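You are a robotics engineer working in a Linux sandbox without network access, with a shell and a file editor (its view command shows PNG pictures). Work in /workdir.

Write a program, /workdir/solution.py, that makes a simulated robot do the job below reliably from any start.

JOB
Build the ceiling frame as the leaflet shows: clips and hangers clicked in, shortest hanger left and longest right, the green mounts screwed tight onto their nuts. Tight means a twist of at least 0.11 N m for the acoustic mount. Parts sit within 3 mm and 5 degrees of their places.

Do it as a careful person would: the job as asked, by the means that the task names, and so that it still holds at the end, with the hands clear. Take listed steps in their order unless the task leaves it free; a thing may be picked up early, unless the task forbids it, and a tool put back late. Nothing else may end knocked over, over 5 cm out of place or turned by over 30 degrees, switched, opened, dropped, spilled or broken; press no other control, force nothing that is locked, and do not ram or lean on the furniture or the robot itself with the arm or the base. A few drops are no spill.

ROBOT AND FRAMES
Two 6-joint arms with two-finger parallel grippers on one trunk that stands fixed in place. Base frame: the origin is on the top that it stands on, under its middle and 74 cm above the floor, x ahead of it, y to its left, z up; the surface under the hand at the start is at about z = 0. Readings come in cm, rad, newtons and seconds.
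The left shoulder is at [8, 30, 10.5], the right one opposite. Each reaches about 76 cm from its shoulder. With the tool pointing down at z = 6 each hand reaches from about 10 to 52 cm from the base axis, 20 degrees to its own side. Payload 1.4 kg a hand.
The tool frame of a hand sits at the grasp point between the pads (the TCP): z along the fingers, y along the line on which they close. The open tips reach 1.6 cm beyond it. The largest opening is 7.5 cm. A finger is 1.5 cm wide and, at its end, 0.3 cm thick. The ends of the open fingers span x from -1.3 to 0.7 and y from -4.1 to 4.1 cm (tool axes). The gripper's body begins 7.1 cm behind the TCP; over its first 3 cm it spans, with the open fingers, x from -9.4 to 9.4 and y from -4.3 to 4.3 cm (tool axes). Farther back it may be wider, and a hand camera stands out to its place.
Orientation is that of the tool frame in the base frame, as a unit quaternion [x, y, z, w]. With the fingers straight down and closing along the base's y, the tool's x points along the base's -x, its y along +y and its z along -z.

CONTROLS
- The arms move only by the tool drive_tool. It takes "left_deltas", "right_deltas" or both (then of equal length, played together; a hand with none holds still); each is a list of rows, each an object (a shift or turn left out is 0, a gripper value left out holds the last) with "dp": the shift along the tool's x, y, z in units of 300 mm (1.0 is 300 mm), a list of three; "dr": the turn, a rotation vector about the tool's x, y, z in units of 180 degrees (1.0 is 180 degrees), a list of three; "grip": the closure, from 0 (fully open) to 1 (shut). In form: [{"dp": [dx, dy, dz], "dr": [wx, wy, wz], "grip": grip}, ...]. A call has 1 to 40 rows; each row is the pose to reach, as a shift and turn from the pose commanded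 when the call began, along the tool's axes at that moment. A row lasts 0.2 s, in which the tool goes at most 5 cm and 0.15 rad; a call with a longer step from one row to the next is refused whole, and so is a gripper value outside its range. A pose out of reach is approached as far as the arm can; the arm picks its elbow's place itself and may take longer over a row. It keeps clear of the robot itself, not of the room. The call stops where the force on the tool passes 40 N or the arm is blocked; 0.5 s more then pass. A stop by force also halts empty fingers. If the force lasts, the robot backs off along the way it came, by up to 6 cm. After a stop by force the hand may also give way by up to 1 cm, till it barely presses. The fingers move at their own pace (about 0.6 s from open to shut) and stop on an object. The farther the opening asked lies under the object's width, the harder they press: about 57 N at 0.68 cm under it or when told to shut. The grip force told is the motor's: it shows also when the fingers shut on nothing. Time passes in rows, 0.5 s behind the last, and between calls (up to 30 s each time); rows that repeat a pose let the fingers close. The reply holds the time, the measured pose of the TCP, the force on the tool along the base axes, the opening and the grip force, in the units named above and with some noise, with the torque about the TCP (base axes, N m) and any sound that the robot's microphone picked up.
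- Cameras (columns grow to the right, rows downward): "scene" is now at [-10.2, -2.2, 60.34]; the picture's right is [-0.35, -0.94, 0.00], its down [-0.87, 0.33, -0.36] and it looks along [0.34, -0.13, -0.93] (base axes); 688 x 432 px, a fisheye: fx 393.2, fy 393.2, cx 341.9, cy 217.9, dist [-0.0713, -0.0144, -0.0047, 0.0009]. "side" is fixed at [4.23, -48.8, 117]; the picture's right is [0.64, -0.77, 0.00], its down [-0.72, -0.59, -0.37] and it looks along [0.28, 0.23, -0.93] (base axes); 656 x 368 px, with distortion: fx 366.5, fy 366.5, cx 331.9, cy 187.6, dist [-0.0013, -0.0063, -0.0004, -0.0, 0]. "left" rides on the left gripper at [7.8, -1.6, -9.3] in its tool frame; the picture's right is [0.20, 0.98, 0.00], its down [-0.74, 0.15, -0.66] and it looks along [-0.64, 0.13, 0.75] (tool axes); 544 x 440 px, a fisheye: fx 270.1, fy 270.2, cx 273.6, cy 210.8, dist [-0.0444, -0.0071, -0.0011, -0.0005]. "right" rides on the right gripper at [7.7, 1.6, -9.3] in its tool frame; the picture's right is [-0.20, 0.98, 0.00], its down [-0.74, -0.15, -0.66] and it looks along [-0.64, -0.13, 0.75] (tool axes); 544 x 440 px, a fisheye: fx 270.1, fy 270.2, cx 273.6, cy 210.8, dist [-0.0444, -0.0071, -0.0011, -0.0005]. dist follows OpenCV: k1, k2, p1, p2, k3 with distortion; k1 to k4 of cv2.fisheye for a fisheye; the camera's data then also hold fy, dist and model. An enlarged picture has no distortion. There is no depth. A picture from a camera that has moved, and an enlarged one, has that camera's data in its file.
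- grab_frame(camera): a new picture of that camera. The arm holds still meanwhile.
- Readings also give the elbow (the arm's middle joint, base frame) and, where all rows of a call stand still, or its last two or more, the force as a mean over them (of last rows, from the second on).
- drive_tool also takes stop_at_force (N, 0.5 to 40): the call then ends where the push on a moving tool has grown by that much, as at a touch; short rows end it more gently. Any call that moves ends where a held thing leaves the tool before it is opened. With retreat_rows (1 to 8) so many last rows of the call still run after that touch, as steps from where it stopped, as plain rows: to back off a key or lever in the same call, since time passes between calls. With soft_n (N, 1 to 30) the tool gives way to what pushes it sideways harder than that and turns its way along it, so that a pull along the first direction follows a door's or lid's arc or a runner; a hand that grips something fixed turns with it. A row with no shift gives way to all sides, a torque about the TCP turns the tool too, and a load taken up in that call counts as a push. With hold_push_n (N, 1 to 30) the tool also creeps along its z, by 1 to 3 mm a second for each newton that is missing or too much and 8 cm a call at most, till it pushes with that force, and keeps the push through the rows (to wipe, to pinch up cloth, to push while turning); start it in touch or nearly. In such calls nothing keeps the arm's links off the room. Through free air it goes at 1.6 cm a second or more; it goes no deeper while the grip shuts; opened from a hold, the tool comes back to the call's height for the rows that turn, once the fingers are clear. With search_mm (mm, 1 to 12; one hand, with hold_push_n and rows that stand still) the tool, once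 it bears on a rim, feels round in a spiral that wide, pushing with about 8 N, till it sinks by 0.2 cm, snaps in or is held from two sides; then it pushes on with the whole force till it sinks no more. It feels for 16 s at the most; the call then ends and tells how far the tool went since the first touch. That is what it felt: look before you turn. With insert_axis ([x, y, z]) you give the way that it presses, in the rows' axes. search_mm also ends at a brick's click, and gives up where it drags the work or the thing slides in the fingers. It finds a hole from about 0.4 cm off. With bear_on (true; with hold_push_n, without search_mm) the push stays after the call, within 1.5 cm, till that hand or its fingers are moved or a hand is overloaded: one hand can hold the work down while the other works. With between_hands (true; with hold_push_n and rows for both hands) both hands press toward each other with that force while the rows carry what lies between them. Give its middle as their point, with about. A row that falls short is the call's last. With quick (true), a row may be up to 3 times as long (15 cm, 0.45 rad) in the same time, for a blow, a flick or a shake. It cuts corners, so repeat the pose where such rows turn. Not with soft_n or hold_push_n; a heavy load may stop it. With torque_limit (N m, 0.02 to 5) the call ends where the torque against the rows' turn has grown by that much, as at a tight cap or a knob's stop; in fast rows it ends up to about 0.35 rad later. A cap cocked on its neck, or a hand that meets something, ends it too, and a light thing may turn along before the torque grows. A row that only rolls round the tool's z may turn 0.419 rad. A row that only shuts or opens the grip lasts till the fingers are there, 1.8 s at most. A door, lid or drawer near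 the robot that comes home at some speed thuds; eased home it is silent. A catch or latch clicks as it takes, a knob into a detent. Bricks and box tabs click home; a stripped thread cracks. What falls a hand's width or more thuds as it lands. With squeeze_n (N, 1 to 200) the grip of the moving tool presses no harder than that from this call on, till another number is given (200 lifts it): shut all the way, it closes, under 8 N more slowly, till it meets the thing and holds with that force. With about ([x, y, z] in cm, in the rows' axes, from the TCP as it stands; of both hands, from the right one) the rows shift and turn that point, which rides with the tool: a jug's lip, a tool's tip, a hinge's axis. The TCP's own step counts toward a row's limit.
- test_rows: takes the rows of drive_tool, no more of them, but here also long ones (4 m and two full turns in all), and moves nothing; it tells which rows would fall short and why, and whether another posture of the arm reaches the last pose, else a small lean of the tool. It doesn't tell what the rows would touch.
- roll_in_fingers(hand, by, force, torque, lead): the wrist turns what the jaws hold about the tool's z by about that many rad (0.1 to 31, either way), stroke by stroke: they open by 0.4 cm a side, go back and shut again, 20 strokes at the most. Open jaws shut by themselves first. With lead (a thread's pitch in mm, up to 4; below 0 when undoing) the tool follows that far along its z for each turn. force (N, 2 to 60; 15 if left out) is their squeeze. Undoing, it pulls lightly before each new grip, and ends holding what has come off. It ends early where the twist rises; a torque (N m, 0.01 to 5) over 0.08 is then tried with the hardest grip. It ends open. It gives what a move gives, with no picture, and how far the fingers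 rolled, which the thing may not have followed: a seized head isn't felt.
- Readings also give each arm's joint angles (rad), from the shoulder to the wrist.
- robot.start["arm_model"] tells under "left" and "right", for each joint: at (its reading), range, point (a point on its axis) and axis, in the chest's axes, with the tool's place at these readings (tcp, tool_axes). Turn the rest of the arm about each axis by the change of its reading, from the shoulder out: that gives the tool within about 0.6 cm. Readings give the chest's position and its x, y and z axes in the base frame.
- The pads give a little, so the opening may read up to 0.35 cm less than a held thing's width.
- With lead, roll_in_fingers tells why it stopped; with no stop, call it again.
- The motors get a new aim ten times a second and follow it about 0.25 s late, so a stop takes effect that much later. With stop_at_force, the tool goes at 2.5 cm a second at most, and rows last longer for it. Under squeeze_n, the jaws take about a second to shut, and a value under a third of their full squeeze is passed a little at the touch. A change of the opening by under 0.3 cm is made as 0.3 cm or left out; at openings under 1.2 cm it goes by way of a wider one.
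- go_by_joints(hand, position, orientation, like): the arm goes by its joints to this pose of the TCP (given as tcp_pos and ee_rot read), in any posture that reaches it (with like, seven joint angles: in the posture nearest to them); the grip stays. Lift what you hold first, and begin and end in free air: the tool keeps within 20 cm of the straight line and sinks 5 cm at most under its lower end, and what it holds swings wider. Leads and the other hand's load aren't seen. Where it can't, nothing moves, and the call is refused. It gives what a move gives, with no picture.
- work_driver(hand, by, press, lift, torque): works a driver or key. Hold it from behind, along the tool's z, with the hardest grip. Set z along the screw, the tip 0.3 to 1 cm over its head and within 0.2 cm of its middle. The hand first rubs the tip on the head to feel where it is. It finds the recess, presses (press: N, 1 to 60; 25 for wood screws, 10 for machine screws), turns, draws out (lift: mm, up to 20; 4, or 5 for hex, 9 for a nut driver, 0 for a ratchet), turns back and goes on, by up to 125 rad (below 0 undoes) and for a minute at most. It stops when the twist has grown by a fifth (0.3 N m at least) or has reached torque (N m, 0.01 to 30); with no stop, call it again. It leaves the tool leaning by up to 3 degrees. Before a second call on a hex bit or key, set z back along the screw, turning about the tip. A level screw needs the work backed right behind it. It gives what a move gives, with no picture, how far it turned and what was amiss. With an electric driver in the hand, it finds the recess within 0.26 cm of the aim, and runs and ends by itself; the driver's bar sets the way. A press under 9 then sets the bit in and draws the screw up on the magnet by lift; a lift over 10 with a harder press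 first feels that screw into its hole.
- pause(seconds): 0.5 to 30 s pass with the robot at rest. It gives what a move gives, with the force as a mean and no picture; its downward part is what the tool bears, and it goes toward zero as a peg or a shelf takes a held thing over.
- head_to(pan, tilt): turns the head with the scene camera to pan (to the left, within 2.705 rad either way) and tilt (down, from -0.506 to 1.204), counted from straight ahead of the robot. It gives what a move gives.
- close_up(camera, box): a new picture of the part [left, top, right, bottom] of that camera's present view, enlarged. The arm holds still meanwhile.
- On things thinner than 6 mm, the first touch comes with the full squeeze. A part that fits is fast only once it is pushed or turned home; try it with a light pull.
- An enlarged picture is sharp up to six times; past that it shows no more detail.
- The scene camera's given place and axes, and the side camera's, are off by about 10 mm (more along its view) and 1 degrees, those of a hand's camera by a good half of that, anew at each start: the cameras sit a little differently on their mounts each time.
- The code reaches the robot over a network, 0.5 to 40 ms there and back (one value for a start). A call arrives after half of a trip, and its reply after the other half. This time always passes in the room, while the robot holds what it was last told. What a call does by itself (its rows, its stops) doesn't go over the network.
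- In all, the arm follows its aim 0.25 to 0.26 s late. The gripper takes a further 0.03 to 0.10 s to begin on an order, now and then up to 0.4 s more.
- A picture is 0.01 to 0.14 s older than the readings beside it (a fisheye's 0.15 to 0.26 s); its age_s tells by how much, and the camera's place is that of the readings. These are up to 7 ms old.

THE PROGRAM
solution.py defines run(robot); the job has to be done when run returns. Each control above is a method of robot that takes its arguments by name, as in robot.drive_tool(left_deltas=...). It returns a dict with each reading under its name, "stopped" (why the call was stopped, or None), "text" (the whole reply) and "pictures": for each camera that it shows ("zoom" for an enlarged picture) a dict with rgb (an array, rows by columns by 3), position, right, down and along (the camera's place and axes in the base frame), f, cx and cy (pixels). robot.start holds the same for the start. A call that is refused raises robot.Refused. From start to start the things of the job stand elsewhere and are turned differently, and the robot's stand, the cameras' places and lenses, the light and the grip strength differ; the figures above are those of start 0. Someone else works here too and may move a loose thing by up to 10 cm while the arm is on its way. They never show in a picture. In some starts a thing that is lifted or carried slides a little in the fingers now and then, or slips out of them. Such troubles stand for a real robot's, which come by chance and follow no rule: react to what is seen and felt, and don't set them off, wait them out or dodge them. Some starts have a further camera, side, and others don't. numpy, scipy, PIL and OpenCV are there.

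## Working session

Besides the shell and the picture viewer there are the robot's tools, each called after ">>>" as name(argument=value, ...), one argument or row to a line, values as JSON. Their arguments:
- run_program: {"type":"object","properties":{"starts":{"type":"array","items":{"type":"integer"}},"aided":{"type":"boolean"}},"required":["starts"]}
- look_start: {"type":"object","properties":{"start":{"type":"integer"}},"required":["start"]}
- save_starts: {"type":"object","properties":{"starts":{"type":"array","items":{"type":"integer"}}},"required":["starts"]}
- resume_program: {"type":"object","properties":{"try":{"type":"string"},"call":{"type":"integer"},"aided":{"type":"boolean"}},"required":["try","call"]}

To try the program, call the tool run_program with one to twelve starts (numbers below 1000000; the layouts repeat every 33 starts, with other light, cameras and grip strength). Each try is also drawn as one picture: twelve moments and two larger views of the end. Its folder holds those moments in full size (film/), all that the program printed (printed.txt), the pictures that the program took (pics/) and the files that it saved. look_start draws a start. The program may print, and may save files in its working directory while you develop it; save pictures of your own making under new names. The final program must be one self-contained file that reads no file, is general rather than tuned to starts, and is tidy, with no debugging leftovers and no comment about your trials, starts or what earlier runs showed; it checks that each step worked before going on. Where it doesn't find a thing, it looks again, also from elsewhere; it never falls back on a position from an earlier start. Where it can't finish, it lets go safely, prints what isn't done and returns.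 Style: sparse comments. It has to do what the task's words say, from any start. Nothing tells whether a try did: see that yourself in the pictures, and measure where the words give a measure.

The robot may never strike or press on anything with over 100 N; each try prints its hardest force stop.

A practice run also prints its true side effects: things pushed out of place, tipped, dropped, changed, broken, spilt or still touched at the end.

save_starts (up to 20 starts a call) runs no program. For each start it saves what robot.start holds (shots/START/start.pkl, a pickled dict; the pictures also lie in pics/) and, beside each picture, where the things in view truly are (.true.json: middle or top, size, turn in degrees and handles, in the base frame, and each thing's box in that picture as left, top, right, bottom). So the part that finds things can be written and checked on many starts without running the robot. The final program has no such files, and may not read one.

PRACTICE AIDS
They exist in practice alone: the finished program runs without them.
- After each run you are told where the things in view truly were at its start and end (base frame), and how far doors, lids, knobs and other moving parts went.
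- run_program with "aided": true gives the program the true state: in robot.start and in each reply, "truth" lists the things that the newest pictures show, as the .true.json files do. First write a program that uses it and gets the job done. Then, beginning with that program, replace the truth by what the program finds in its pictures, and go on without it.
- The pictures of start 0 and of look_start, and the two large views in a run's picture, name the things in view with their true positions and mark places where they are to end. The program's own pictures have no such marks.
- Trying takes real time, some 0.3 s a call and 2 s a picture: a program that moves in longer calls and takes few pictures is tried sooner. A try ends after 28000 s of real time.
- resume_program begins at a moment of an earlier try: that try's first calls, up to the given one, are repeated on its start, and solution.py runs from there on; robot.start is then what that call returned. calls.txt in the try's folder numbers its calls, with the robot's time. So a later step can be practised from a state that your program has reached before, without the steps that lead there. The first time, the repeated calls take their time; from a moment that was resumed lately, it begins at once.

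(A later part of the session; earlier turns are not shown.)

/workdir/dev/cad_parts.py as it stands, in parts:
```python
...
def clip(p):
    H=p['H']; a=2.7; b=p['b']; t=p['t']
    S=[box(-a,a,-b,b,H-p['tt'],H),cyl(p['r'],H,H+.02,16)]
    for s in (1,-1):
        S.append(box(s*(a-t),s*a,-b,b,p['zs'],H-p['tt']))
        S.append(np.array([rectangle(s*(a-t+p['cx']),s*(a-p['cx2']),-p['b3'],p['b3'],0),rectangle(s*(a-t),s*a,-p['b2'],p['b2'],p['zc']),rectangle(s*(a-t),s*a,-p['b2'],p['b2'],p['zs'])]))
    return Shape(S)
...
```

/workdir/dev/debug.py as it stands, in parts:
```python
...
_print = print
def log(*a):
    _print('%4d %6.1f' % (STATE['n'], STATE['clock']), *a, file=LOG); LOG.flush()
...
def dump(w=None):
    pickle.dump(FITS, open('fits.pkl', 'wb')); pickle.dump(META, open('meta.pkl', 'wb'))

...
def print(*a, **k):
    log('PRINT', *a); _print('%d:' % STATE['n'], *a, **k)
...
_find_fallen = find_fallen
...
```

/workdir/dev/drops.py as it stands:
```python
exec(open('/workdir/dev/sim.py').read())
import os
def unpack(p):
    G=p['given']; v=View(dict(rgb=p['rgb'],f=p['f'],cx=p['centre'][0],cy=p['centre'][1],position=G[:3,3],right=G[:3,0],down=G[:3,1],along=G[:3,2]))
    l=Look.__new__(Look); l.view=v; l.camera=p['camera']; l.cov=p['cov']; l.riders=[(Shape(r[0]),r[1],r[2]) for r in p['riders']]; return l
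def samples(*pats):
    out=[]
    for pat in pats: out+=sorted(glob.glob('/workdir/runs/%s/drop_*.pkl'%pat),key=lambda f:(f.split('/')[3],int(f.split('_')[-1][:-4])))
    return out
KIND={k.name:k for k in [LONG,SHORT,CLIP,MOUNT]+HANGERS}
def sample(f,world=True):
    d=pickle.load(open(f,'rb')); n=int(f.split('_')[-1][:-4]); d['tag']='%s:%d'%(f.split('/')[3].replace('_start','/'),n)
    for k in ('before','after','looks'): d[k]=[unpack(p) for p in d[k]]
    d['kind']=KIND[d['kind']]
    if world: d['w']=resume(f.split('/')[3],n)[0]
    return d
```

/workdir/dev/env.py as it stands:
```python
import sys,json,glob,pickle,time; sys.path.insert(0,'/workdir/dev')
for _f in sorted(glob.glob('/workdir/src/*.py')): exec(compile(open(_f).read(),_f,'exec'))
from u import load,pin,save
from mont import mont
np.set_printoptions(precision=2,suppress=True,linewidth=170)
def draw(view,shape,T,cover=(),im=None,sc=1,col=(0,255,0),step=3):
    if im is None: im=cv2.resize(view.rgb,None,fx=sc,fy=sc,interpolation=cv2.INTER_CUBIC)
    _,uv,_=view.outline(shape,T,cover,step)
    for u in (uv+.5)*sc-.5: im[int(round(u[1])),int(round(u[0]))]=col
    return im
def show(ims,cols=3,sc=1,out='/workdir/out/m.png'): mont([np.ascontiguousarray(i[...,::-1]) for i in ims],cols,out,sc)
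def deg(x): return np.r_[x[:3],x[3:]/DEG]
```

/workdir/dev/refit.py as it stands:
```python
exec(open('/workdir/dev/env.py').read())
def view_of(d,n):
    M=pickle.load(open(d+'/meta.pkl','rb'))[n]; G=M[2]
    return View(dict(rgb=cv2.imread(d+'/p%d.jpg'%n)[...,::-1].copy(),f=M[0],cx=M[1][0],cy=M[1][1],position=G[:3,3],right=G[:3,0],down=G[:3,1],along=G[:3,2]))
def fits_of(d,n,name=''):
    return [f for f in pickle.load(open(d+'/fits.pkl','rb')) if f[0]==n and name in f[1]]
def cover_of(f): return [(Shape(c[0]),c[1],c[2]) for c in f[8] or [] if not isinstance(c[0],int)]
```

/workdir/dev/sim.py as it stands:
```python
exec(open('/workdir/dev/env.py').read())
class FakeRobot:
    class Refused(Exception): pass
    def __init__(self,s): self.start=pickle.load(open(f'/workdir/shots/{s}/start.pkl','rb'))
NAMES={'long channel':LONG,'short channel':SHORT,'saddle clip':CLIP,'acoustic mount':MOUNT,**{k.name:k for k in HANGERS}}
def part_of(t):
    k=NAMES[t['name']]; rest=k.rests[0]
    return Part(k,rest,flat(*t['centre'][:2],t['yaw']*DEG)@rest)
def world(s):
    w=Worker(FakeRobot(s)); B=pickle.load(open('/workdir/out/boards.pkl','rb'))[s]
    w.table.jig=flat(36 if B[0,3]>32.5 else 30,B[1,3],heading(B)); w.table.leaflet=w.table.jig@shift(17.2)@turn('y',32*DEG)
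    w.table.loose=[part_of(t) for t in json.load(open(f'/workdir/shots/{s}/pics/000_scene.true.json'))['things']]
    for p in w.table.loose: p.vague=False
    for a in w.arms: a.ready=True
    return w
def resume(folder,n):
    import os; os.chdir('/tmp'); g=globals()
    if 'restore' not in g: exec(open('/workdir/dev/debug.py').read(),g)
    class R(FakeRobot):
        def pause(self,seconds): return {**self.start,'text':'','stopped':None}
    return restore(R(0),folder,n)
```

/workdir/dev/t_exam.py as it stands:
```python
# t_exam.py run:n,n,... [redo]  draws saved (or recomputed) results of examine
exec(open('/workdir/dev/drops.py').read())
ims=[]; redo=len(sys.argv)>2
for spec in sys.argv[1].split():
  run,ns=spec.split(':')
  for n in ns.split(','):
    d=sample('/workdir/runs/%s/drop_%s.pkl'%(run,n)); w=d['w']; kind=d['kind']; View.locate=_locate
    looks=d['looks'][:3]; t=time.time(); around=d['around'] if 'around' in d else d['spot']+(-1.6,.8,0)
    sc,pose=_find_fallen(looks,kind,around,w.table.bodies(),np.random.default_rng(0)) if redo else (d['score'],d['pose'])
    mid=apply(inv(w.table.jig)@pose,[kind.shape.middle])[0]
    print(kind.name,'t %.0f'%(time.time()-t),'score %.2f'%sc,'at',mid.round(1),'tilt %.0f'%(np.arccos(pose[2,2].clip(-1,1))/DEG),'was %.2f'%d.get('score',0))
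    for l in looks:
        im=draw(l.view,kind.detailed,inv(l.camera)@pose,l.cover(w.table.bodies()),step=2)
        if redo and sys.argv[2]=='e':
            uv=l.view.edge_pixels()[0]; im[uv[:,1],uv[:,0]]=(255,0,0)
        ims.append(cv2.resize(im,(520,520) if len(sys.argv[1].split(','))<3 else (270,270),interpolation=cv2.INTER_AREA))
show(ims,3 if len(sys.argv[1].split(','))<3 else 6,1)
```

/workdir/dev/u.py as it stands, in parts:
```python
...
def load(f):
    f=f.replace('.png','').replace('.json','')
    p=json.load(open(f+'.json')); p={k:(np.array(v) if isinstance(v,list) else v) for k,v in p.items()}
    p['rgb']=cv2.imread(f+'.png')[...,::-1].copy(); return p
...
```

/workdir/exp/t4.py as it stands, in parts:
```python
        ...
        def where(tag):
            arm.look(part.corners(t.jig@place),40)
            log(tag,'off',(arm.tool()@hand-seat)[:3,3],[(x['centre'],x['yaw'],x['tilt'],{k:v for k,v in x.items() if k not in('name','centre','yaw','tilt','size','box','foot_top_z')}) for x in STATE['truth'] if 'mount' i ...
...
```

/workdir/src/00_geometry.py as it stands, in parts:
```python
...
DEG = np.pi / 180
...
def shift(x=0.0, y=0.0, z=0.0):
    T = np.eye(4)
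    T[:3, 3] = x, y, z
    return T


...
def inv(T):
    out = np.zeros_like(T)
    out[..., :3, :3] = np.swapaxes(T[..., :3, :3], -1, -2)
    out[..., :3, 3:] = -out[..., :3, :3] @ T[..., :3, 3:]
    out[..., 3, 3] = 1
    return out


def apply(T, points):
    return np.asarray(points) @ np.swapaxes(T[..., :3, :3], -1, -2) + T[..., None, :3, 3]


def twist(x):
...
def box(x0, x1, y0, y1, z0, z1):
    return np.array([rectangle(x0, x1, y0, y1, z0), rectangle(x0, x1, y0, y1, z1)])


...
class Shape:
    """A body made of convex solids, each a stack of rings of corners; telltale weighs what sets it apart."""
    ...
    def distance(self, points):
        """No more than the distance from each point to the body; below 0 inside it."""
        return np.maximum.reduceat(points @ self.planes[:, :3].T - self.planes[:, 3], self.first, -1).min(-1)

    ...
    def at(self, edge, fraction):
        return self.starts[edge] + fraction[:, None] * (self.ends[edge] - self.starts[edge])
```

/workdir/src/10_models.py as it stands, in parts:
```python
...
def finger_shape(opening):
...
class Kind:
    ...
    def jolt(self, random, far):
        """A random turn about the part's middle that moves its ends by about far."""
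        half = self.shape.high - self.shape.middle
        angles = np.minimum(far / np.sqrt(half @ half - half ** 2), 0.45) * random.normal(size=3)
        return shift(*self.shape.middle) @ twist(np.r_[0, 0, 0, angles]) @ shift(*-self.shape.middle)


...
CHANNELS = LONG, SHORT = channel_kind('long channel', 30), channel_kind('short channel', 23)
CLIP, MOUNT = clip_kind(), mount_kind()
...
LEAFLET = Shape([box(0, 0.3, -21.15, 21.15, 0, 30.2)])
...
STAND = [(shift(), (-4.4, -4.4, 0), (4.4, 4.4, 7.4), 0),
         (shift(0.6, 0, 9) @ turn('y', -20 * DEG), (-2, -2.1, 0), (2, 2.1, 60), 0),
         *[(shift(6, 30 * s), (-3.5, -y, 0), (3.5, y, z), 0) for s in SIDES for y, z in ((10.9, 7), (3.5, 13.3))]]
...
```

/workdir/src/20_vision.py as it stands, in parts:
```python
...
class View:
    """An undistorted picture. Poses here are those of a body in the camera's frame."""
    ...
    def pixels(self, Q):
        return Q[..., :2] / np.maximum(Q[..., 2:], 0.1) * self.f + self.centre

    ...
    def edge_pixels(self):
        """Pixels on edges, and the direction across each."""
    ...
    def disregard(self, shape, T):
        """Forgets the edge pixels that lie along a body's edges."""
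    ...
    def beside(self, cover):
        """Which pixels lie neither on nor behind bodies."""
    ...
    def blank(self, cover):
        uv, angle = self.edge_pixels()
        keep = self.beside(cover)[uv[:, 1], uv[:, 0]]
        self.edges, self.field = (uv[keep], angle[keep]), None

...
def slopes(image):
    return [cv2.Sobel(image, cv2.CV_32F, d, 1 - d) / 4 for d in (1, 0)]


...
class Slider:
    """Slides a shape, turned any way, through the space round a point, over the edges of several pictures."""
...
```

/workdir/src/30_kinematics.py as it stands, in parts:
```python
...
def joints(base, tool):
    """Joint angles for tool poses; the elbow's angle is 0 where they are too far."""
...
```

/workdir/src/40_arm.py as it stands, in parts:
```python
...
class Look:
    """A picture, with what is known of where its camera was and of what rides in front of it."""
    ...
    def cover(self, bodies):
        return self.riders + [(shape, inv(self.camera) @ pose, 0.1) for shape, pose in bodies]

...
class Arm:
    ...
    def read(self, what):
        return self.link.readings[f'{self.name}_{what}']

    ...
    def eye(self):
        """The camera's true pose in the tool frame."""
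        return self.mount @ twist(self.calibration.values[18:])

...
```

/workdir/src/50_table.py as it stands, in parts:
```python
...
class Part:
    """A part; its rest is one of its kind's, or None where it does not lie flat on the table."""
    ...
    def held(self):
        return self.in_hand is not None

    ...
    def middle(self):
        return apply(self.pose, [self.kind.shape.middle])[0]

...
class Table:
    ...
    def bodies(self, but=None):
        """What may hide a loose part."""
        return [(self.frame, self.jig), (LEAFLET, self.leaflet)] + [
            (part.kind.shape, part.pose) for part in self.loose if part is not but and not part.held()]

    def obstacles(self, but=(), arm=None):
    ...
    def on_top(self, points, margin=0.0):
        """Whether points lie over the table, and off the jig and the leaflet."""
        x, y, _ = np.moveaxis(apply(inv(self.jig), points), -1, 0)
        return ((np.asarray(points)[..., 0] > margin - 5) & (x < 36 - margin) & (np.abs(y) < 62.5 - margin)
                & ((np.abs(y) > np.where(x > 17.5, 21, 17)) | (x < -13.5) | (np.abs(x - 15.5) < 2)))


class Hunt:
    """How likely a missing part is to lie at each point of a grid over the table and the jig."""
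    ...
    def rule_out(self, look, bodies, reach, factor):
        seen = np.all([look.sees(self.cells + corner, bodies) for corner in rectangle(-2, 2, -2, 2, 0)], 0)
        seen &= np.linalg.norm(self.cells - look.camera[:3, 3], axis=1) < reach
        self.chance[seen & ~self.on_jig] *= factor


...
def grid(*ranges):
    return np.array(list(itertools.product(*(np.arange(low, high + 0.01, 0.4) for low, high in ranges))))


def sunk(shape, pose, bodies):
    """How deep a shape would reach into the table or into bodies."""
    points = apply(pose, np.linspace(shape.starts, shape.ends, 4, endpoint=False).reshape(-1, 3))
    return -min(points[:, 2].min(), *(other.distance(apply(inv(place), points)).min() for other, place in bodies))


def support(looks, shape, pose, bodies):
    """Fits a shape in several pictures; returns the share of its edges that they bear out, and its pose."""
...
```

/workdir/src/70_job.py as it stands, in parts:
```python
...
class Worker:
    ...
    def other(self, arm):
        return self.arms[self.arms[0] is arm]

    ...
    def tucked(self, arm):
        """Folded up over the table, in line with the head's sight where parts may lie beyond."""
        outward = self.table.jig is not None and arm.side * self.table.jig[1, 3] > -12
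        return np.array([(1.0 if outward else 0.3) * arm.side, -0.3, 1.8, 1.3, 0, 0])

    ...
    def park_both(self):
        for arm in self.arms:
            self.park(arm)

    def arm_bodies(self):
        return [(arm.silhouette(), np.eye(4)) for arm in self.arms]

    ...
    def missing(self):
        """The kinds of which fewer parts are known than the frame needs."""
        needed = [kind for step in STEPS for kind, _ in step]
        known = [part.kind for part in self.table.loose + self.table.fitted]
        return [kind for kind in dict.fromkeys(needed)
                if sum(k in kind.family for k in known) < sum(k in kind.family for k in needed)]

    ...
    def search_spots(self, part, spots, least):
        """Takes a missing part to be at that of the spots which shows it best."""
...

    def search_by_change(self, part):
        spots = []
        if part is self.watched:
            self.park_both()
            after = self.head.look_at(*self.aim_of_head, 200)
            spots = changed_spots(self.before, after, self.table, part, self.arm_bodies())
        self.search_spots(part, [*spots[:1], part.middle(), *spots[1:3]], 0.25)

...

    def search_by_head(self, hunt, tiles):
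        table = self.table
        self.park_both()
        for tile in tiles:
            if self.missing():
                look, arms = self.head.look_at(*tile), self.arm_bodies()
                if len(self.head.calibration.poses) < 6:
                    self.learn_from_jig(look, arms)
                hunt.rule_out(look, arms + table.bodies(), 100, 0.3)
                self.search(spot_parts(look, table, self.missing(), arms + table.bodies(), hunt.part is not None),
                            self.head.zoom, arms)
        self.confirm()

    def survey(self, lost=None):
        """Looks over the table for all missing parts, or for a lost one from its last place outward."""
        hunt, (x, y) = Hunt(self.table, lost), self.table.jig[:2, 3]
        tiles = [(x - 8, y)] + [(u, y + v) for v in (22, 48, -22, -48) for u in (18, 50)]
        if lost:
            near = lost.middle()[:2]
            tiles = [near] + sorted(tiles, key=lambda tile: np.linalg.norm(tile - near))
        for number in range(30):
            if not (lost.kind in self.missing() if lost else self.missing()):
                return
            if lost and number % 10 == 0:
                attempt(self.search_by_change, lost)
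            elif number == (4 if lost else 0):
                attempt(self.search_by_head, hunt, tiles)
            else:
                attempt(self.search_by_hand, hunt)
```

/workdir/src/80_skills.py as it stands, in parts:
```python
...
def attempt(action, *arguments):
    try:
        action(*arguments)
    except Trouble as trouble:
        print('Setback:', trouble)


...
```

```bash
cd /workdir && python3 - <<'E'
import sys; sys.path.insert(0,'dev'); from ed import sub
sub('20','''    def novelty(self, earlier):''','''    def steepness(self):
        return np.linalg.norm(np.dstack(slopes(self.log)), axis=2)

    def novelty(self, earlier):''')
sub('20','''        was = cv2.remap(earlier.log, at[..., 0], at[..., 1], cv2.INTER_LINEAR, borderMode=cv2.BORDER_REPLICATE)
        old, new = (np.linalg.norm(np.dstack(slopes(image)), axis=2) for image in (was, self.log))
        return np.clip(new - 1.5 * cv2.dilate(old, None) - 0.04, 0, 0.3)''','''        old = cv2.remap(earlier.steepness(), at[..., 0], at[..., 1], cv2.INTER_LINEAR, borderMode=cv2.BORDER_REPLICATE)
        return np.clip(self.steepness() - 1.5 * cv2.dilate(old, None) - 0.04, 0, 0.3)''')
sub('50','''        self.nearness = np.exp(''','''        self.clutter = np.where(table.on_top(self.cells, 3) & ~self.on_jig, np.nan, 0)
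        self.nearness = np.exp(''')
sub('50','''        self.chance[seen & ~self.on_jig] *= factor
''','''        self.chance[seen & ~self.on_jig] *= factor
        view = look.view
        edges = np.clip(view.steepness() - 0.15, 0, 0.3) * view.beside(look.cover(bodies), 13)
        u, v = view.pixels(apply(inv(look.camera), self.cells[seen])).astype(int).T
        self.clutter[seen] = np.fmin(self.clutter[seen], cv2.GaussianBlur(edges, (0, 0), 22)[v, u])

    def strays(self, table):
        """The spot, if any, at which all pictures so far show something that is not known; each is given once."""
        clutter = np.nan_to_num(self.clutter) * (table.obstacles().distance(self.cells) > 2.5)
        best = clutter.argmax()
        log('STRAY', self.cells[best], '%.3f' % clutter[best])
        if clutter[best] < 0.012:
            return []
        self.clutter[self.nearness[best] > 0.7] = 0
        return [self.cells[best]]
''')
sub('20','def beside(self, cover):','def beside(self, cover, margin=5):')
sub('20','np.ones((5, 5))) == 0','np.ones((margin, margin))) == 0')
E
cat > dev/t_obj.py <<'E'
exec(open('/workdir/dev/drops.py').read()); exec(open('/workdir/dev/refit.py').read().split('\n',1)[1])
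import re
for spec in sys.argv[1:]:
    folder,cp,last,px,py=spec.split(':'); P=np.array([float(px),float(py),1]); cp=int(cp)
    w=resume(folder,cp)[0]; d='/workdir/runs/'+folder; M=pickle.load(open(d+'/meta.pkl','rb')); table=w.table
    for a in w.arms: a.q=lambda a=a:w.tucked(a)
    lost=Part(MOUNT,None,shift(*P)); table.loose=[p for p in table.loose if not p.lost and not p.held()]; hunt=Hunt(table,lost); _print(spec)
    for n,(f,c,G) in M.items():
        if not cp<n<=int(last): continue
        v=view_of(d,n)
        if G[2,3]<55 and f<430:
            arm=min(w.arms,key=lambda a:-a.side*v.given[1,3])
            riders=[(finger_shape(7.5), inv(arm.eye()), 0.08),(Shape([box(-9.4, 1, -6, 6, -9, -6.3)]), inv(arm.eye()), 0)]
            look=Look(v,arm.calibration,joints(arm.base,v.given@inv(arm.mount)),riders); hunt.rule_out(look,table.bodies(),42,.15); tag='hand'
        elif G[2,3]>55 and 800<f<1000:
            look=Look(v,w.head.calibration,v.given); hunt.rule_out(look,w.arm_bodies()+table.bodies(),100,.3); tag='head'
        else: continue
        cl=np.nan_to_num(hunt.clutter)*(table.obstacles().distance(hunt.cells)>2.5); out=[]
        for _ in range(4):
            b=cl.argmax(); out.append('%.3f %s'%(cl[b],'HIT' if np.linalg.norm(hunt.cells[b]-P)<4 else hunt.cells[b,:2].round())); cl[hunt.nearness[b]>.7]=0
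        _print(' ',n,tag,int(f),' | '.join(out))
E
python3 dev/t_obj.py 045_start52:1209:1330:24.9:-55.2 045_start32:388:560:40.5:-31.5
```

```text
045_start52:1209:1330:24.9:-55.2
  1211 hand 304 0.009 [ -1. -35.] | 0.008 HIT | 0.002 [ -0. -59.] | 0.001 [ 32. -50.]
  1260 hand 302 0.024 HIT | 0.009 [ -1. -35.] | 0.003 [ 35. -53.] | 0.002 [ 39. -65.]
045_start32:388:560:40.5:-31.5
  398 hand 318 0.040 HIT | 0.014 [ 37. -28.] | 0.004 [ 34. -34.] | 0.002 [ 13. -29.]
  401 hand 308 0.040 HIT | 0.014 [ 37. -28.] | 0.004 [ 61. -31.] | 0.004 [ 55. -31.]
  489 hand 308 0.045 [ -1. -41.] | 0.040 HIT | 0.032 [  8. -44.] | 0.026 [ -2. -35.]
```

```bash
cd /workdir && python3 - <<'E'
import sys; sys.path.insert(0,'dev'); from ed import sub
sub('10','''GUARD = np.array(''','''PEDESTALS = Shape([apply(T, box(*np.c_[low, high].ravel())) for T, low, high, _ in STAND[:1] + STAND[2:]])
GUARD = np.array(''')
sub('50','''        return [(self.frame, self.jig), (LEAFLET, self.leaflet)] + [''','''        return [(self.frame, self.jig), (LEAFLET, self.leaflet), (PEDESTALS, np.eye(4))] + [''')
sub('50','table.on_top(self.cells, 3) & ~self.on_jig','table.on_top(self.cells, 7) & ~self.on_jig')
E
python3 - <<'E'
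import pickle
for f,a,b in (('045_start52',1209,1330),('045_start32',388,560)):
    M=pickle.load(open('/workdir/runs/%s/meta.pkl'%f,'rb')); print([(n,int(m[0]),int(m[2][2,3])) for n,m in M.items() if a<n<=b][:48])
E
```

```text
[(1211, 304, 24), (1214, 788, 62), (1215, 2566, 62), (1217, 687, 28), (1219, 669, 28), (1222, 788, 62), (1223, 2566, 62), (1225, 596, 26), (1227, 757, 25), (1230, 788, 62), (1232, 788, 62), (1234, 788, 63), (1236, 788, 64), (1237, 2566, 64), (1238, 2566, 64), (1240, 788, 60), (1241, 2566, 60), (1242, 2566, 60), (1243, 2566, 60), (1244, 2566, 60), (1246, 788, 64), (1247, 2566, 64), (1249, 788, 63), (1251, 788, 65), (1252, 2566, 65), (1254, 788, 61), (1255, 2549, 61), (1257, 788, 63), (1258, 2566, 63), (1260, 302, 25), (1261, 1314, 25), (1264, 788, 62), (1265, 2566, 62), (1267, 623, 28), (1269, 819, 33), (1272, 788, 63), (1273, 2566, 63), (1275, 572, 27), (1277, 751, 28), (1280, 788, 62), (1281, 2566, 62), (1283, 615, 23), (1285, 666, 25), (1288, 788, 63), (1289, 2566, 63), (1291, 724, 30), (1293, 827, 31), (1296, 517, 63)]
[(391, 788, 62), (392, 2301, 62), (394, 611, 29), (396, 656, 33), (398, 318, 26), (399, 825, 26), (400, 821, 26), (401, 308, 26), (402, 916, 26), (403, 758, 26), (404, 819, 26), (407, 788, 62), (408, 2444, 62), (410, 650, 24), (412, 687, 28), (415, 788, 62), (416, 2354, 62), (418, 622, 24), (420, 593, 26), (423, 788, 62), (424, 2566, 62), (425, 2566, 62), (427, 788, 61), (428, 2566, 61), (429, 2566, 61), (430, 2566, 61), (432, 788, 61), (433, 2566, 61), (434, 2566, 61), (435, 2566, 61), (436, 2566, 61), (437, 2566, 61), (438, 2566, 61), (439, 2566, 61), (440, 2566, 61), (442, 788, 63), (443, 2566, 63), (444, 2566, 63), (446, 788, 63), (447, 2566, 63), (448, 2566, 63), (449, 2566, 63), (450, 2566, 63), (452, 788, 64), (453, 2566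, 64), (454, 2566, 64), (456, 788, 61), (457, 2566, 61)]
```

```bash
cd /workdir && sed -i 's/800<f<1000/780<f<800/' dev/t_obj.py && python3 dev/t_obj.py 045_start52:1209:1400:24.9:-55.2 045_start32:388:500:40.5:-31.5 | awk '{k=$0; sub(/^ *[0-9]+ [a-z]+ [0-9]+/,"",k); if (k!=p) print; p=k}'
```

```text
045_start52:1209:1400:24.9:-55.2
  1211 hand 304 0.008 HIT | 0.001 [  3. -59.] | 0.001 [ 32. -50.] | 0.001 [ 12. -65.]
  1214 head 788 0.019 [ 45. -58.] | 0.012 [ 41. -52.] | 0.008 HIT | 0.006 [ 41. -46.]
  1230 head 788 0.019 [ 45. -58.] | 0.012 [ 41. -52.] | 0.008 HIT | 0.006 [  9. -80.]
  1232 head 788 0.008 HIT | 0.007 [ 41. -49.] | 0.006 [  9. -80.] | 0.006 [ 45. -58.]
  1234 head 788 0.008 HIT | 0.007 [ 41. -49.] | 0.006 [ 12. -80.] | 0.006 [  3. -80.]
  1246 head 788 0.008 HIT | 0.007 [ 41. -49.] | 0.006 [ 12. -80.] | 0.006 [ 45. -58.]
  1249 head 788 0.010 [61. 29.] | 0.008 HIT | 0.007 [61. 20.] | 0.007 [ 41. -49.]
  1260 hand 302 0.024 HIT | 0.010 [61. 29.] | 0.007 [61. 20.] | 0.007 [ 41. -49.]
  1322 head 788 0.024 HIT | 0.010 [61. 29.] | 0.007 [61. 20.] | 0.006 [ 41. -49.]
  1357 hand 310 0.024 HIT | 0.010 [61. 29.] | 0.007 [61. 20.] | 0.006 [ 12. -80.]
045_start32:388:500:40.5:-31.5
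  391 head 788 0.035 HIT | 0.021 [ 37. -28.] | 0.011 [ 46. -34.] | 0.010 [ 34. -34.]
  398 hand 318 0.035 HIT | 0.014 [ 37. -28.] | 0.011 [ 46. -34.] | 0.005 [ 44. -43.]
  415 head 788 0.035 HIT | 0.014 [ 37. -28.] | 0.011 [ 46. -34.] | 0.004 [ 44. -43.]
  432 head 788 0.035 HIT | 0.014 [ 37. -28.] | 0.011 [ 46. -34.] | 0.004 [ 41. -46.]
  442 head 788 0.035 HIT | 0.014 [ 37. -28.] | 0.010 [ 46. -34.] | 0.004 [ 41. -46.]
  468 head 788 0.035 HIT | 0.014 [ 37. -28.] | 0.010 [ 46. -34.] | 0.010 [57. 47.]
  475 head 788 0.035 HIT | 0.014 [ 37. -28.] | 0.010 [ 46. -34.] | 0.009 [57. 47.]
```

```bash
cd /workdir && python3 - <<'E'
import sys; sys.path.insert(0,'dev'); from ed import sub
sub('50','if clutter[best] < 0.012:','if clutter[best] < 0.008:')
sub('50','''    return -min(points[:, 2].min(), *(other.distance(apply(inv(place), points)).min() for other, place in bodies))''',
'''    depths = [-other.distance(apply(inv(place), points)).min() for other, place in bodies]
    return max(-0.4 - points[:, 2].min(), *depths)''')
sub('70','''    def search_by_change(self, part):
        spots = []
''','''    def search_by_clutter(self, hunt):
        self.search_spots(hunt.part, hunt.strays(self.table), 0.25)

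    def search_by_change(self, hunt):
        part, spots = hunt.part, []
''')
sub('70','''    def search_by_head(self, hunt, tiles):
        table = self.table
        self.park_both()
''','''    def search_by_head(self, hunt):
        table, (x, y) = self.table, self.table.jig[:2, 3]
        tiles = [(x - 8, y)] + [(u, y + v) for v in (22, 48, -22, -48) for u in (18, 50)]
        if hunt.part:
            near = hunt.part.middle()[:2]
            tiles = [near] + sorted(tiles, key=lambda tile: np.linalg.norm(tile - near))
        self.park_both()
''')
s=open('src/70_job.py').read(); a=s.index('        hunt, (x, y) = Hunt(')
s=s[:a]+'''        hunt, by_hand = Hunt(self.table, lost), [self.search_by_hand, self.search_by_clutter]
        searches = [self.search_by_head, *by_hand[:1] * 29]
        if lost:
            searches = [self.search_by_change, *by_hand * 3, self.search_by_head, *by_hand[::-1] * 5] * 3
        for search in searches:
            if lost.kind in self.missing() if lost else self.missing():
                attempt(search, hunt)
'''
open('src/70_job.py','w').write(s)
E
python3 dev/t_exam.py '045_start32:388 045_start56:419,443,451' r
```

```text
388: clip t 6 score 0.40 at [  5.1 -24.7   1.4] tilt 179 was -0.01
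419: clip t 7 score 0.04 at [ 3.7 -0.5  3.2] tilt 34 was 0.04
443: clip t 7 score 0.21 at [ -7.4 -10.4   3.6] tilt 7 was 0.12
451: clip t 7 score 0.14 at [ -7.6 -10.7   3.4] tilt 14 was 0.16
```

View /workdir/out/m.png

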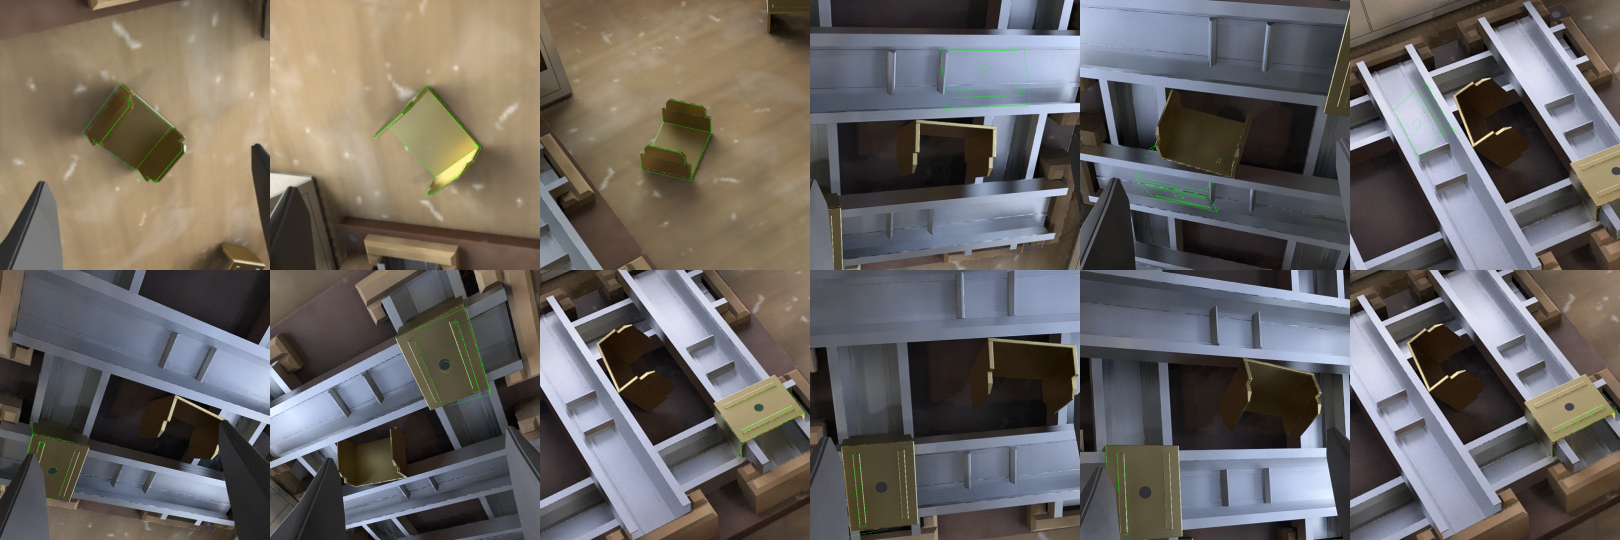

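```bash
cd /workdir && cat > /tmp/t.py <<'E'
exec(open('/workdir/dev/drops.py').read())
d=sample('/workdir/runs/045_start56/drop_419.pkl'); w=d['w']; kind=d['kind']; View.locate=_locate
looks=d['looks'][:3]; around=d['around']; bodies=w.table.bodies(); random=np.random.default_rng(1); back=inv(w.table.jig)
for look in looks:
    look.view.blank(look.riders)
    for shape, pose in bodies: look.view.disregard(shape, inv(look.camera) @ pose)
shape=kind.detailed; slider=Slider(looks,shape,around); seeds=[]; climbed=[]
wide, close = grid((-4, 4), (-4, 4), (0.8 - around[2], 3.2)), grid(*[(-0.8, 0.8)] * 3)
t=time.time()
for R in Rotation.random(5000,random_state=0).as_rotvec():
    pose=twist(np.r_[0,0,0,R]); seeds.append(slider.best(shift(*around - apply(pose, [shape.middle])[0]) @ pose, wide, False))
_print('t',time.time()-t,'around',apply(back,[around]))
def desc(p): return '%s tilt %.0f sunk %.2f'%(apply(back@p,[shape.middle])[0].round(1),np.arccos(p[2,2])/DEG,sunk(shape,p,bodies))
order=np.argsort([-s for s,_ in seeds])
for r,i in enumerate(order[:60]):
    best = slider.best(seeds[i][1], close, True)
    for far in np.geomspace(0.6, 0.15, 20):
        best = max(best, slider.best(best[1] @ kind.jolt(random, far), close, True), key=score_of)
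    climbed.append((best[0] * (1 - max(sunk(shape, best[1], bodies) - 0.6, 0)), best[1], r, seeds[i][0]))
res=[]
for c,p,r,s0 in sorted(climbed,key=score_of,reverse=True)[:8]:
    sc,P=support(looks,shape,p,bodies); res.append((sc,P)); _print('rank',r,'seed %.0f climbed %.0f'%(s0,c),'support %.2f'%sc,desc(P))
P=max(res,key=score_of)[1]; pickle.dump(P,open('/tmp/P.pkl','wb')); ims=[]
for l in looks:
    im=draw(l.view,shape,inv(l.camera)@P,l.cover(bodies),step=2); uv=l.view.edge_pixels()[0]; im[uv[:,1],uv[:,0]]=(255,0,0); ims.append(cv2.resize(im,(500,500),interpolation=cv2.INTER_AREA))
show(ims,3)
E
python3 /tmp/t.py
```

```text
t 15.357423543930054 around [[ 1.04 -4.01  4.  ]]
rank 23 seed 34 climbed 63 support -0.16 [4.8 0.4 3.2] tilt 70 sunk 0.59
rank 31 seed 33 climbed 60 support -0.17 [4.4 0.4 3.3] tilt 70 sunk 0.60
rank 59 seed 29 climbed 57 support -0.19 [-4.5  0.   1.2] tilt 6 sunk 0.59
rank 49 seed 30 climbed 57 support -0.50 [-4.2 -0.6  1.1] tilt 97 sunk 0.91
rank 32 seed 33 climbed 56 support -0.18 [4.8 0.3 2.8] tilt 72 sunk 0.60
rank 43 seed 31 climbed 56 support 0.02 [ 3.9 -1.4  7.3] tilt 100 sunk 0.03
rank 52 seed 30 climbed 53 support -0.18 [5.4 0.6 2.5] tilt 76 sunk 0.60
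rank 22 seed 34 climbed 53 support -0.17 [4.2 0.6 3.1] tilt 72 sunk 0.59
```

View /workdir/out/m.png

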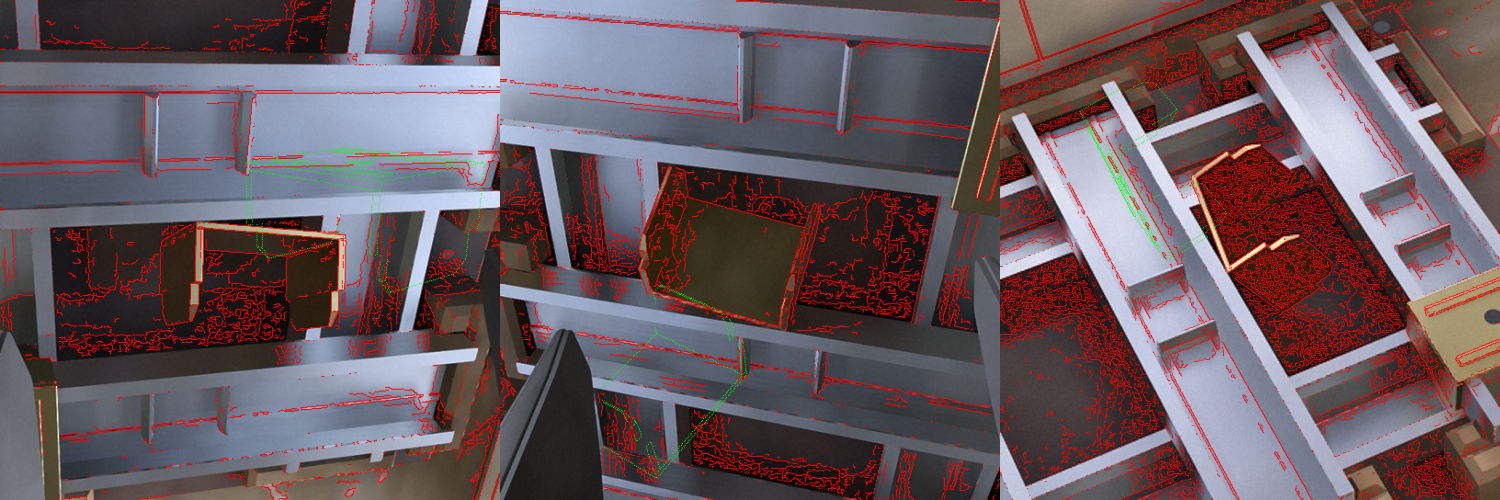

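```bash
cd /workdir && python3 - <<'E'
import sys; sys.path.insert(0,'dev'); from ed import sub
sub('20','''    def steepness(self):''','''    def drop_grain(self):
        """Forgets the edge pixels that do not stand out from their surroundings."""
        steep = np.clip(500 * self.steepness(), 0, 255).astype('u1')
        uv, angle = self.edge_pixels()
        keep = (steep > 2.5 * np.minimum(cv2.medianBlur(steep, 31), 50))[uv[:, 1], uv[:, 0]]
        self.edges, self.field = (uv[keep], angle[keep]), None

    def steepness(self):''')
sub('50','''        look.view.blank(look.riders)
''','''        look.view.blank(look.riders)
        look.view.drop_grain()
''')
E
sed -i 's/look.view.blank(look.riders)/look.view.blank(look.riders); look.view.drop_grain()/' /tmp/t.py; python3 /tmp/t.py; cat dev/bench.py
```

```text
t 13.945478200912476 around [[ 1.04 -4.01  4.  ]]
rank 0 seed 66 climbed 107 support 0.49 [ 2.  -5.1  3.6] tilt 122 sunk 0.24
rank 34 seed 48 climbed 106 support 0.49 [ 2.  -5.1  3.6] tilt 122 sunk 0.24
rank 7 seed 58 climbed 101 support 0.49 [ 2.  -5.1  3.6] tilt 122 sunk 0.24
rank 24 seed 51 climbed 101 support 0.49 [ 2.  -5.1  3.5] tilt 122 sunk 0.24
rank 16 seed 54 climbed 99 support 0.49 [ 2.  -5.1  3.6] tilt 122 sunk 0.24
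rank 5 seed 59 climbed 98 support 0.49 [ 2.  -5.1  3.6] tilt 122 sunk 0.24
rank 30 seed 50 climbed 97 support 0.49 [ 2.  -5.1  3.6] tilt 122 sunk 0.22
rank 1 seed 64 climbed 95 support 0.47 [ 2.  -5.1  3.5] tilt 121 sunk 0.29
# bench.py variant.py [which] [draw]
exec(open('/workdir/dev/drops.py').read())
cv2.setNumThreads(1)
A,B='044_start18','044_start23'
POS=[(A,n,(8.5,-12.8,3.6),22) for n in (465,507,594,658,728,763,942,1064)]+[(B,n,(7.4,-1.5,3.9),16) for n in (476,484,508,614,712,867,776,1104)]
OTH=[(A,1539,(1.5,-15.3,4.3),134),(A,1979,(-7.5,5,4.1),121),(A,2029,(.6,10.7,14.5),180),(A,1284,(-18,-30.3,1.3),0),(B,203,(3.1,7.8,4.6),4)]
NEG=[(A,n,None,0) for n in (2037,987,1106,1197,736,2021,2045,1547)]+[(B,n,None,0) for n in (662,1518,1630,1043)]
sets={'b':[NEG[i] for i in (0,2,5,10,11)]+[POS[15]],'a':[POS[2],POS[10]],'p':POS,'o':OTH,'n':NEG,'q':POS[::2],'r':POS[1::2]}
first=True; ims=[]; line=[]
for key in sys.argv[2]:
  for folder,n,c,tilt in sets[key]:
    d=sample('/workdir/runs/%s/drop_%s.pkl'%(folder,n)); w=d['w']; kind=d['kind']
    if first:
        View.locate=_locate; find_fallen=_find_fallen; first=False; print=_print
        if sys.argv[1]!='-': exec(open('/workdir/'+sys.argv[1]).read())
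    looks=d['looks'][:3]; t=time.time()
    for l in looks:
        f=l.find(w.table.frame,w.table.jig,FIXED,(),1)
        if f.score>.36 and f.count>150 and f.surprise<8: l.camera=w.table.jig@inv(f.pose); l.cov=spread(0.06,0.1)
    sc,pose=find_fallen(looks[::-1] if folder.startswith('044') else looks,kind,d['around'],w.table.bodies(),np.random.default_rng(1))
    mid=apply(inv(w.table.jig)@pose,[kind.shape.middle])[0]; tl=np.arccos(pose[2,2].clip(-1,1))/DEG
    ok=c is not None and np.linalg.norm(mid-c)<1 and abs(tl-tilt)<8
    line.append('%d:%s%.2f'%(n,'' if ok or c is None else 'X',sc))
    if len(sys.argv)>3:
        for l in looks:
            im=draw(l.view,kind.shape,inv(l.camera)@pose,l.cover(w.table.bodies()),step=2)
            if sys.argv[3]=='e': uv=l.view.edge_pixels()[0]; im[uv[:,1],uv[:,0]]=(255,0,0)
            im=im[130:-130,130:-130] if key=='a' else im; ims.append(cv2.resize(im,(520,520) if len(sets[key])<5 else (260,260),interpolation=cv2.INTER_AREA))
  print(key,' '.join(line),'| t %.0f'%(time.time()-t)); line=[]
if ims: show(ims,3 if len(ims)<7 else 6,1)
```

View /workdir/out/m.png

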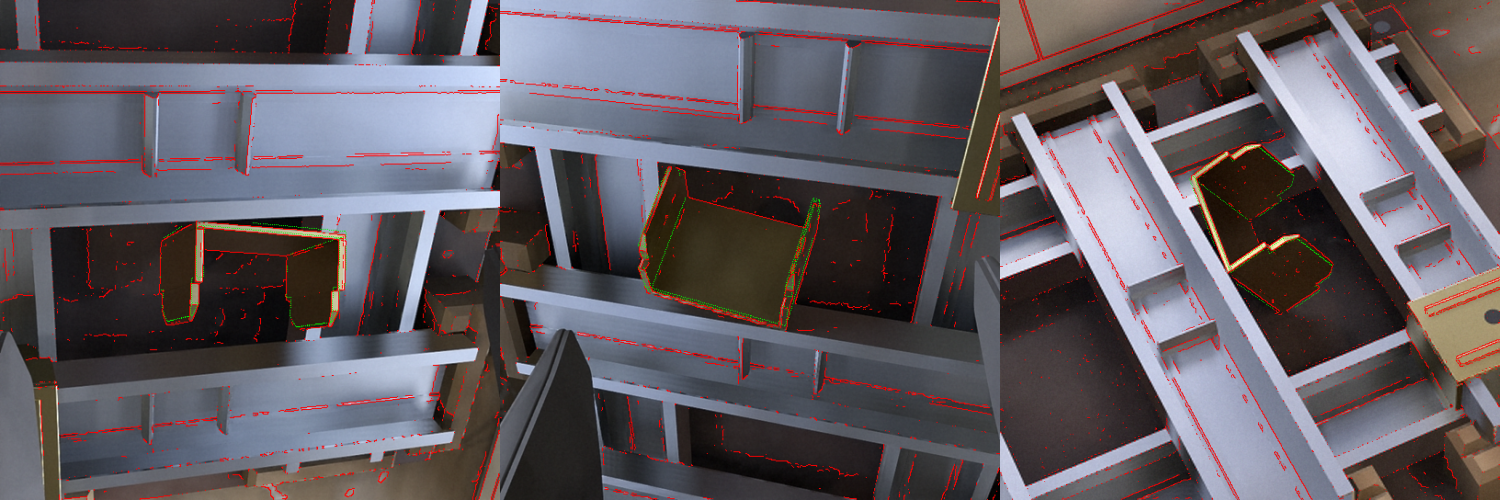

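```bash
cd /workdir && cat > dev/bench2.py <<'E'
exec(open('/workdir/dev/drops.py').read())
import re
cv2.setNumThreads(1); out=[]
for f in samples(sys.argv[1])[::int(sys.argv[2])]:
    d=sample(f); w=d['w']; kind=d['kind']; View.locate=_locate; print=_print
    if kind in CHANNELS and d['score']<.2: continue
    sc,pose=_find_fallen(d['looks'][:3],kind,d['around'],w.table.bodies(),np.random.default_rng(0))
    far=np.linalg.norm(apply(pose,[kind.shape.middle])-apply(d['pose'],[kind.shape.middle]))
    if max(sc,d['score'])>.17: out.append('%s %s %.2f>%.2f%s'%(d['tag'][4:],kind.name[0]+kind.name.split()[-1][0],d['score'],sc,'*'*bool(far>1)))
print(' | '.join(out))
E
ls runs/045*/drop_*.pkl | wc -l; (timeout 570 python3 dev/bench.py - pon > /tmp/b1.txt 2>&1 &) ; timeout 570 python3 dev/bench2.py '045*' 4; cat /tmp/b1.txt
```

```text
498
p 465:0.52 507:0.50 594:0.41 658:0.51 728:0.51 763:0.54 942:0.51 1064:0.52 476:0.42 484:0.44 508:0.54 614:0.52 712:0.51 867:0.53 776:0.38 1104:0.28 | t 13
o 1539:0.33 1979:0.36 2029:0.42 1284:0.53 203:0.62 | t 29
n 2037:0.15 987:0.07 1106:0.16 1197:0.13 736:0.00 2021:0.05 2045:0.09 1547:0.15 662:0.02 1518:-0.08 1630:0.11 1043:0.18 | t 13
```

```bash
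cd /workdir && python3 - <<'E'
s=open('dev/bench2.py').read()
s=s.replace("for f in samples(sys.argv[1])[::int(sys.argv[2])]:\n","F=[f for f in samples(sys.argv[1]) if pickle.load(open(f,'rb'))['score']>.2]\nfor f in F[int(sys.argv[2])::2]:\n")
s=s.replace("if max(sc,d['score'])>.17: out.append(","_print(").replace("'*'*bool(far>1)))","'*'*bool(far>1)),end=' | ',flush=True)").replace("print(' | '.join(out))","")
open('dev/bench2.py','w').write(s)
E
(timeout 560 python3 dev/bench2.py '045*' 1 > /tmp/b1.txt 2>&1 &) ; timeout 565 python3 dev/bench2.py '045*' 0; echo; cat /tmp/b1.txt
```

```text
27:158 lc 0.67>0.60 | 27:586 cc 0.46>0.48 | 27:837 mh 0.57>0.50 | 27:1042 mm 0.34>0.31 | 27:1191 mm 0.33>0.31 | 27:1362 mm 0.34>0.33 | 28:443 cc 0.34>0.48 | 28:1233 mm 0.20>0.12 | 28:1291 mm 0.20>0.19 | 30:259 sc 0.61>0.58 | 30:443 cc 0.52>0.55 | 30:1139 mm 0.33>0.31 | 32:236 lc 0.70>0.67 | 32:977 cc 0.24>0.27 | 32:1043 cc 0.20>0.22 | 32:1178 cc 0.22>0.28 | 32:1373 cc 0.21>0.23 | 32:1444 cc 0.27>0.04 | 32:1593 cc 0.21>0.16 | 32:1612 cc 0.29>0.09 | 33:214 lc 0.56>0.50 | 33:828 mh 0.47>0.46 | 35:374 cc 0.49>0.55 | 35:1110 mm 0.25>0.26 | 35:1493 mm 0.20>0.18 | 35:1631 mm 0.51>0.49 | 36:521 cc 0.35>0.49 | 36:537 cc 0.25>0.28 | 36:610 cc 0.30>0.35 | 36:652 cc 0.39>0.46 | 36:668 cc 0.33>0.39 | 36:1182 mh 0.49>0.43 | 36:1364 mm 0.51>0.48 | 45:358 sc 0.50>0.37 | 45:703 cc 0.44>0.48 | 45:905 mh 0.53>0.44 | 45:1270 mm 0.48>0.47 | 52:161 lc 0.71>0.63 | 52:570 cc 0.39>0.54 | 52:1172 mm 0.48>0.46 | 
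27:364 sc 0.59>0.58 | 27:787 mh 0.54>0.49 | 27:1009 mm 0.36>0.33 | 27:1110 mm 0.38>0.34 | 27:1199 mm 0.32>0.28 | 28:198 lc 0.78>0.77 | 28:1145 mm 0.25>0.28 | 28:1267 mm 0.23>0.28* | 28:1395 mm 0.21>0.21* | 30:422 cc 0.54>0.57 | 30:1090 mm 0.53>0.50 | 30:1413 mm 0.47>0.43 | 32:553 cc 0.26>0.31 | 32:1009 cc 0.22>0.26 | 32:1075 cc 0.22>0.24 | 32:1294 cc 0.22>0.10 | 32:1410 cc 0.23>0.17 | 32:1542 cc 0.23>0.23 | 32:1601 cc 0.21>0.20* | 32:1683 cc 0.27>0.29 | 33:677 sh 0.33>0.25 | 35:151 lc 0.73>0.68 | 35:791 mh 0.46>0.43 | 35:1158 mm 0.29>0.24 | 35:1588 mm 0.32>0.31 | 36:254 lc 0.68>0.58 | 36:529 cc 0.48>0.48 | 36:549 cc 0.39>0.45 | 36:618 cc 0.36>0.41 | 36:660 cc 0.40>0.40 | 36:1174 mh 0.32>0.40 | 36:1339 mm 0.56>0.53 | 45:274 sc 0.45>0.32 | 45:417 cc 0.50>0.46 | 45:764 sh 0.46>0.41 | 45:1218 mm 0.31>0.27 | 45:1407 mm 0.59>0.59 | 52:376 cc 0.28>0.44 | 52:921 lh 0.54>0.52 | 52:1387 mm 0.25>0.25 | 52:2238 mm 0.20>0.20 | 56:506 cc 0.22>0.27 | 56:553 cc 0.22>0.31 | 
```

```bash
cd /workdir && python3 dev/t_exam.py '045_start35:1158 045_start45:1218 045_start28:1145,1267 045_start30:1139 045_start52:1387' | cut -c1-100
```

```text
1158: mount t 0 score 0.29 at [14.7 11.5  3.1] tilt 107 was 0.29
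1218: mount t 0 score 0.31 at [0.9 4.6 3. ] tilt 80 was 0.31
1145: mount t 0 score 0.25 at [ 21.  -10.2   6.1] tilt 90 was 0.25
1267: mount t 0 score 0.23 at [ 20.5 -10.1   5.8] tilt 88 was 0.23
1139: mount t 0 score 0.33 at [15.3 -2.5  2.2] tilt 159 was 0.33
1387: mount t 0 score 0.25 at [-7.3 10.8  4.9] tilt 61 was 0.25
```

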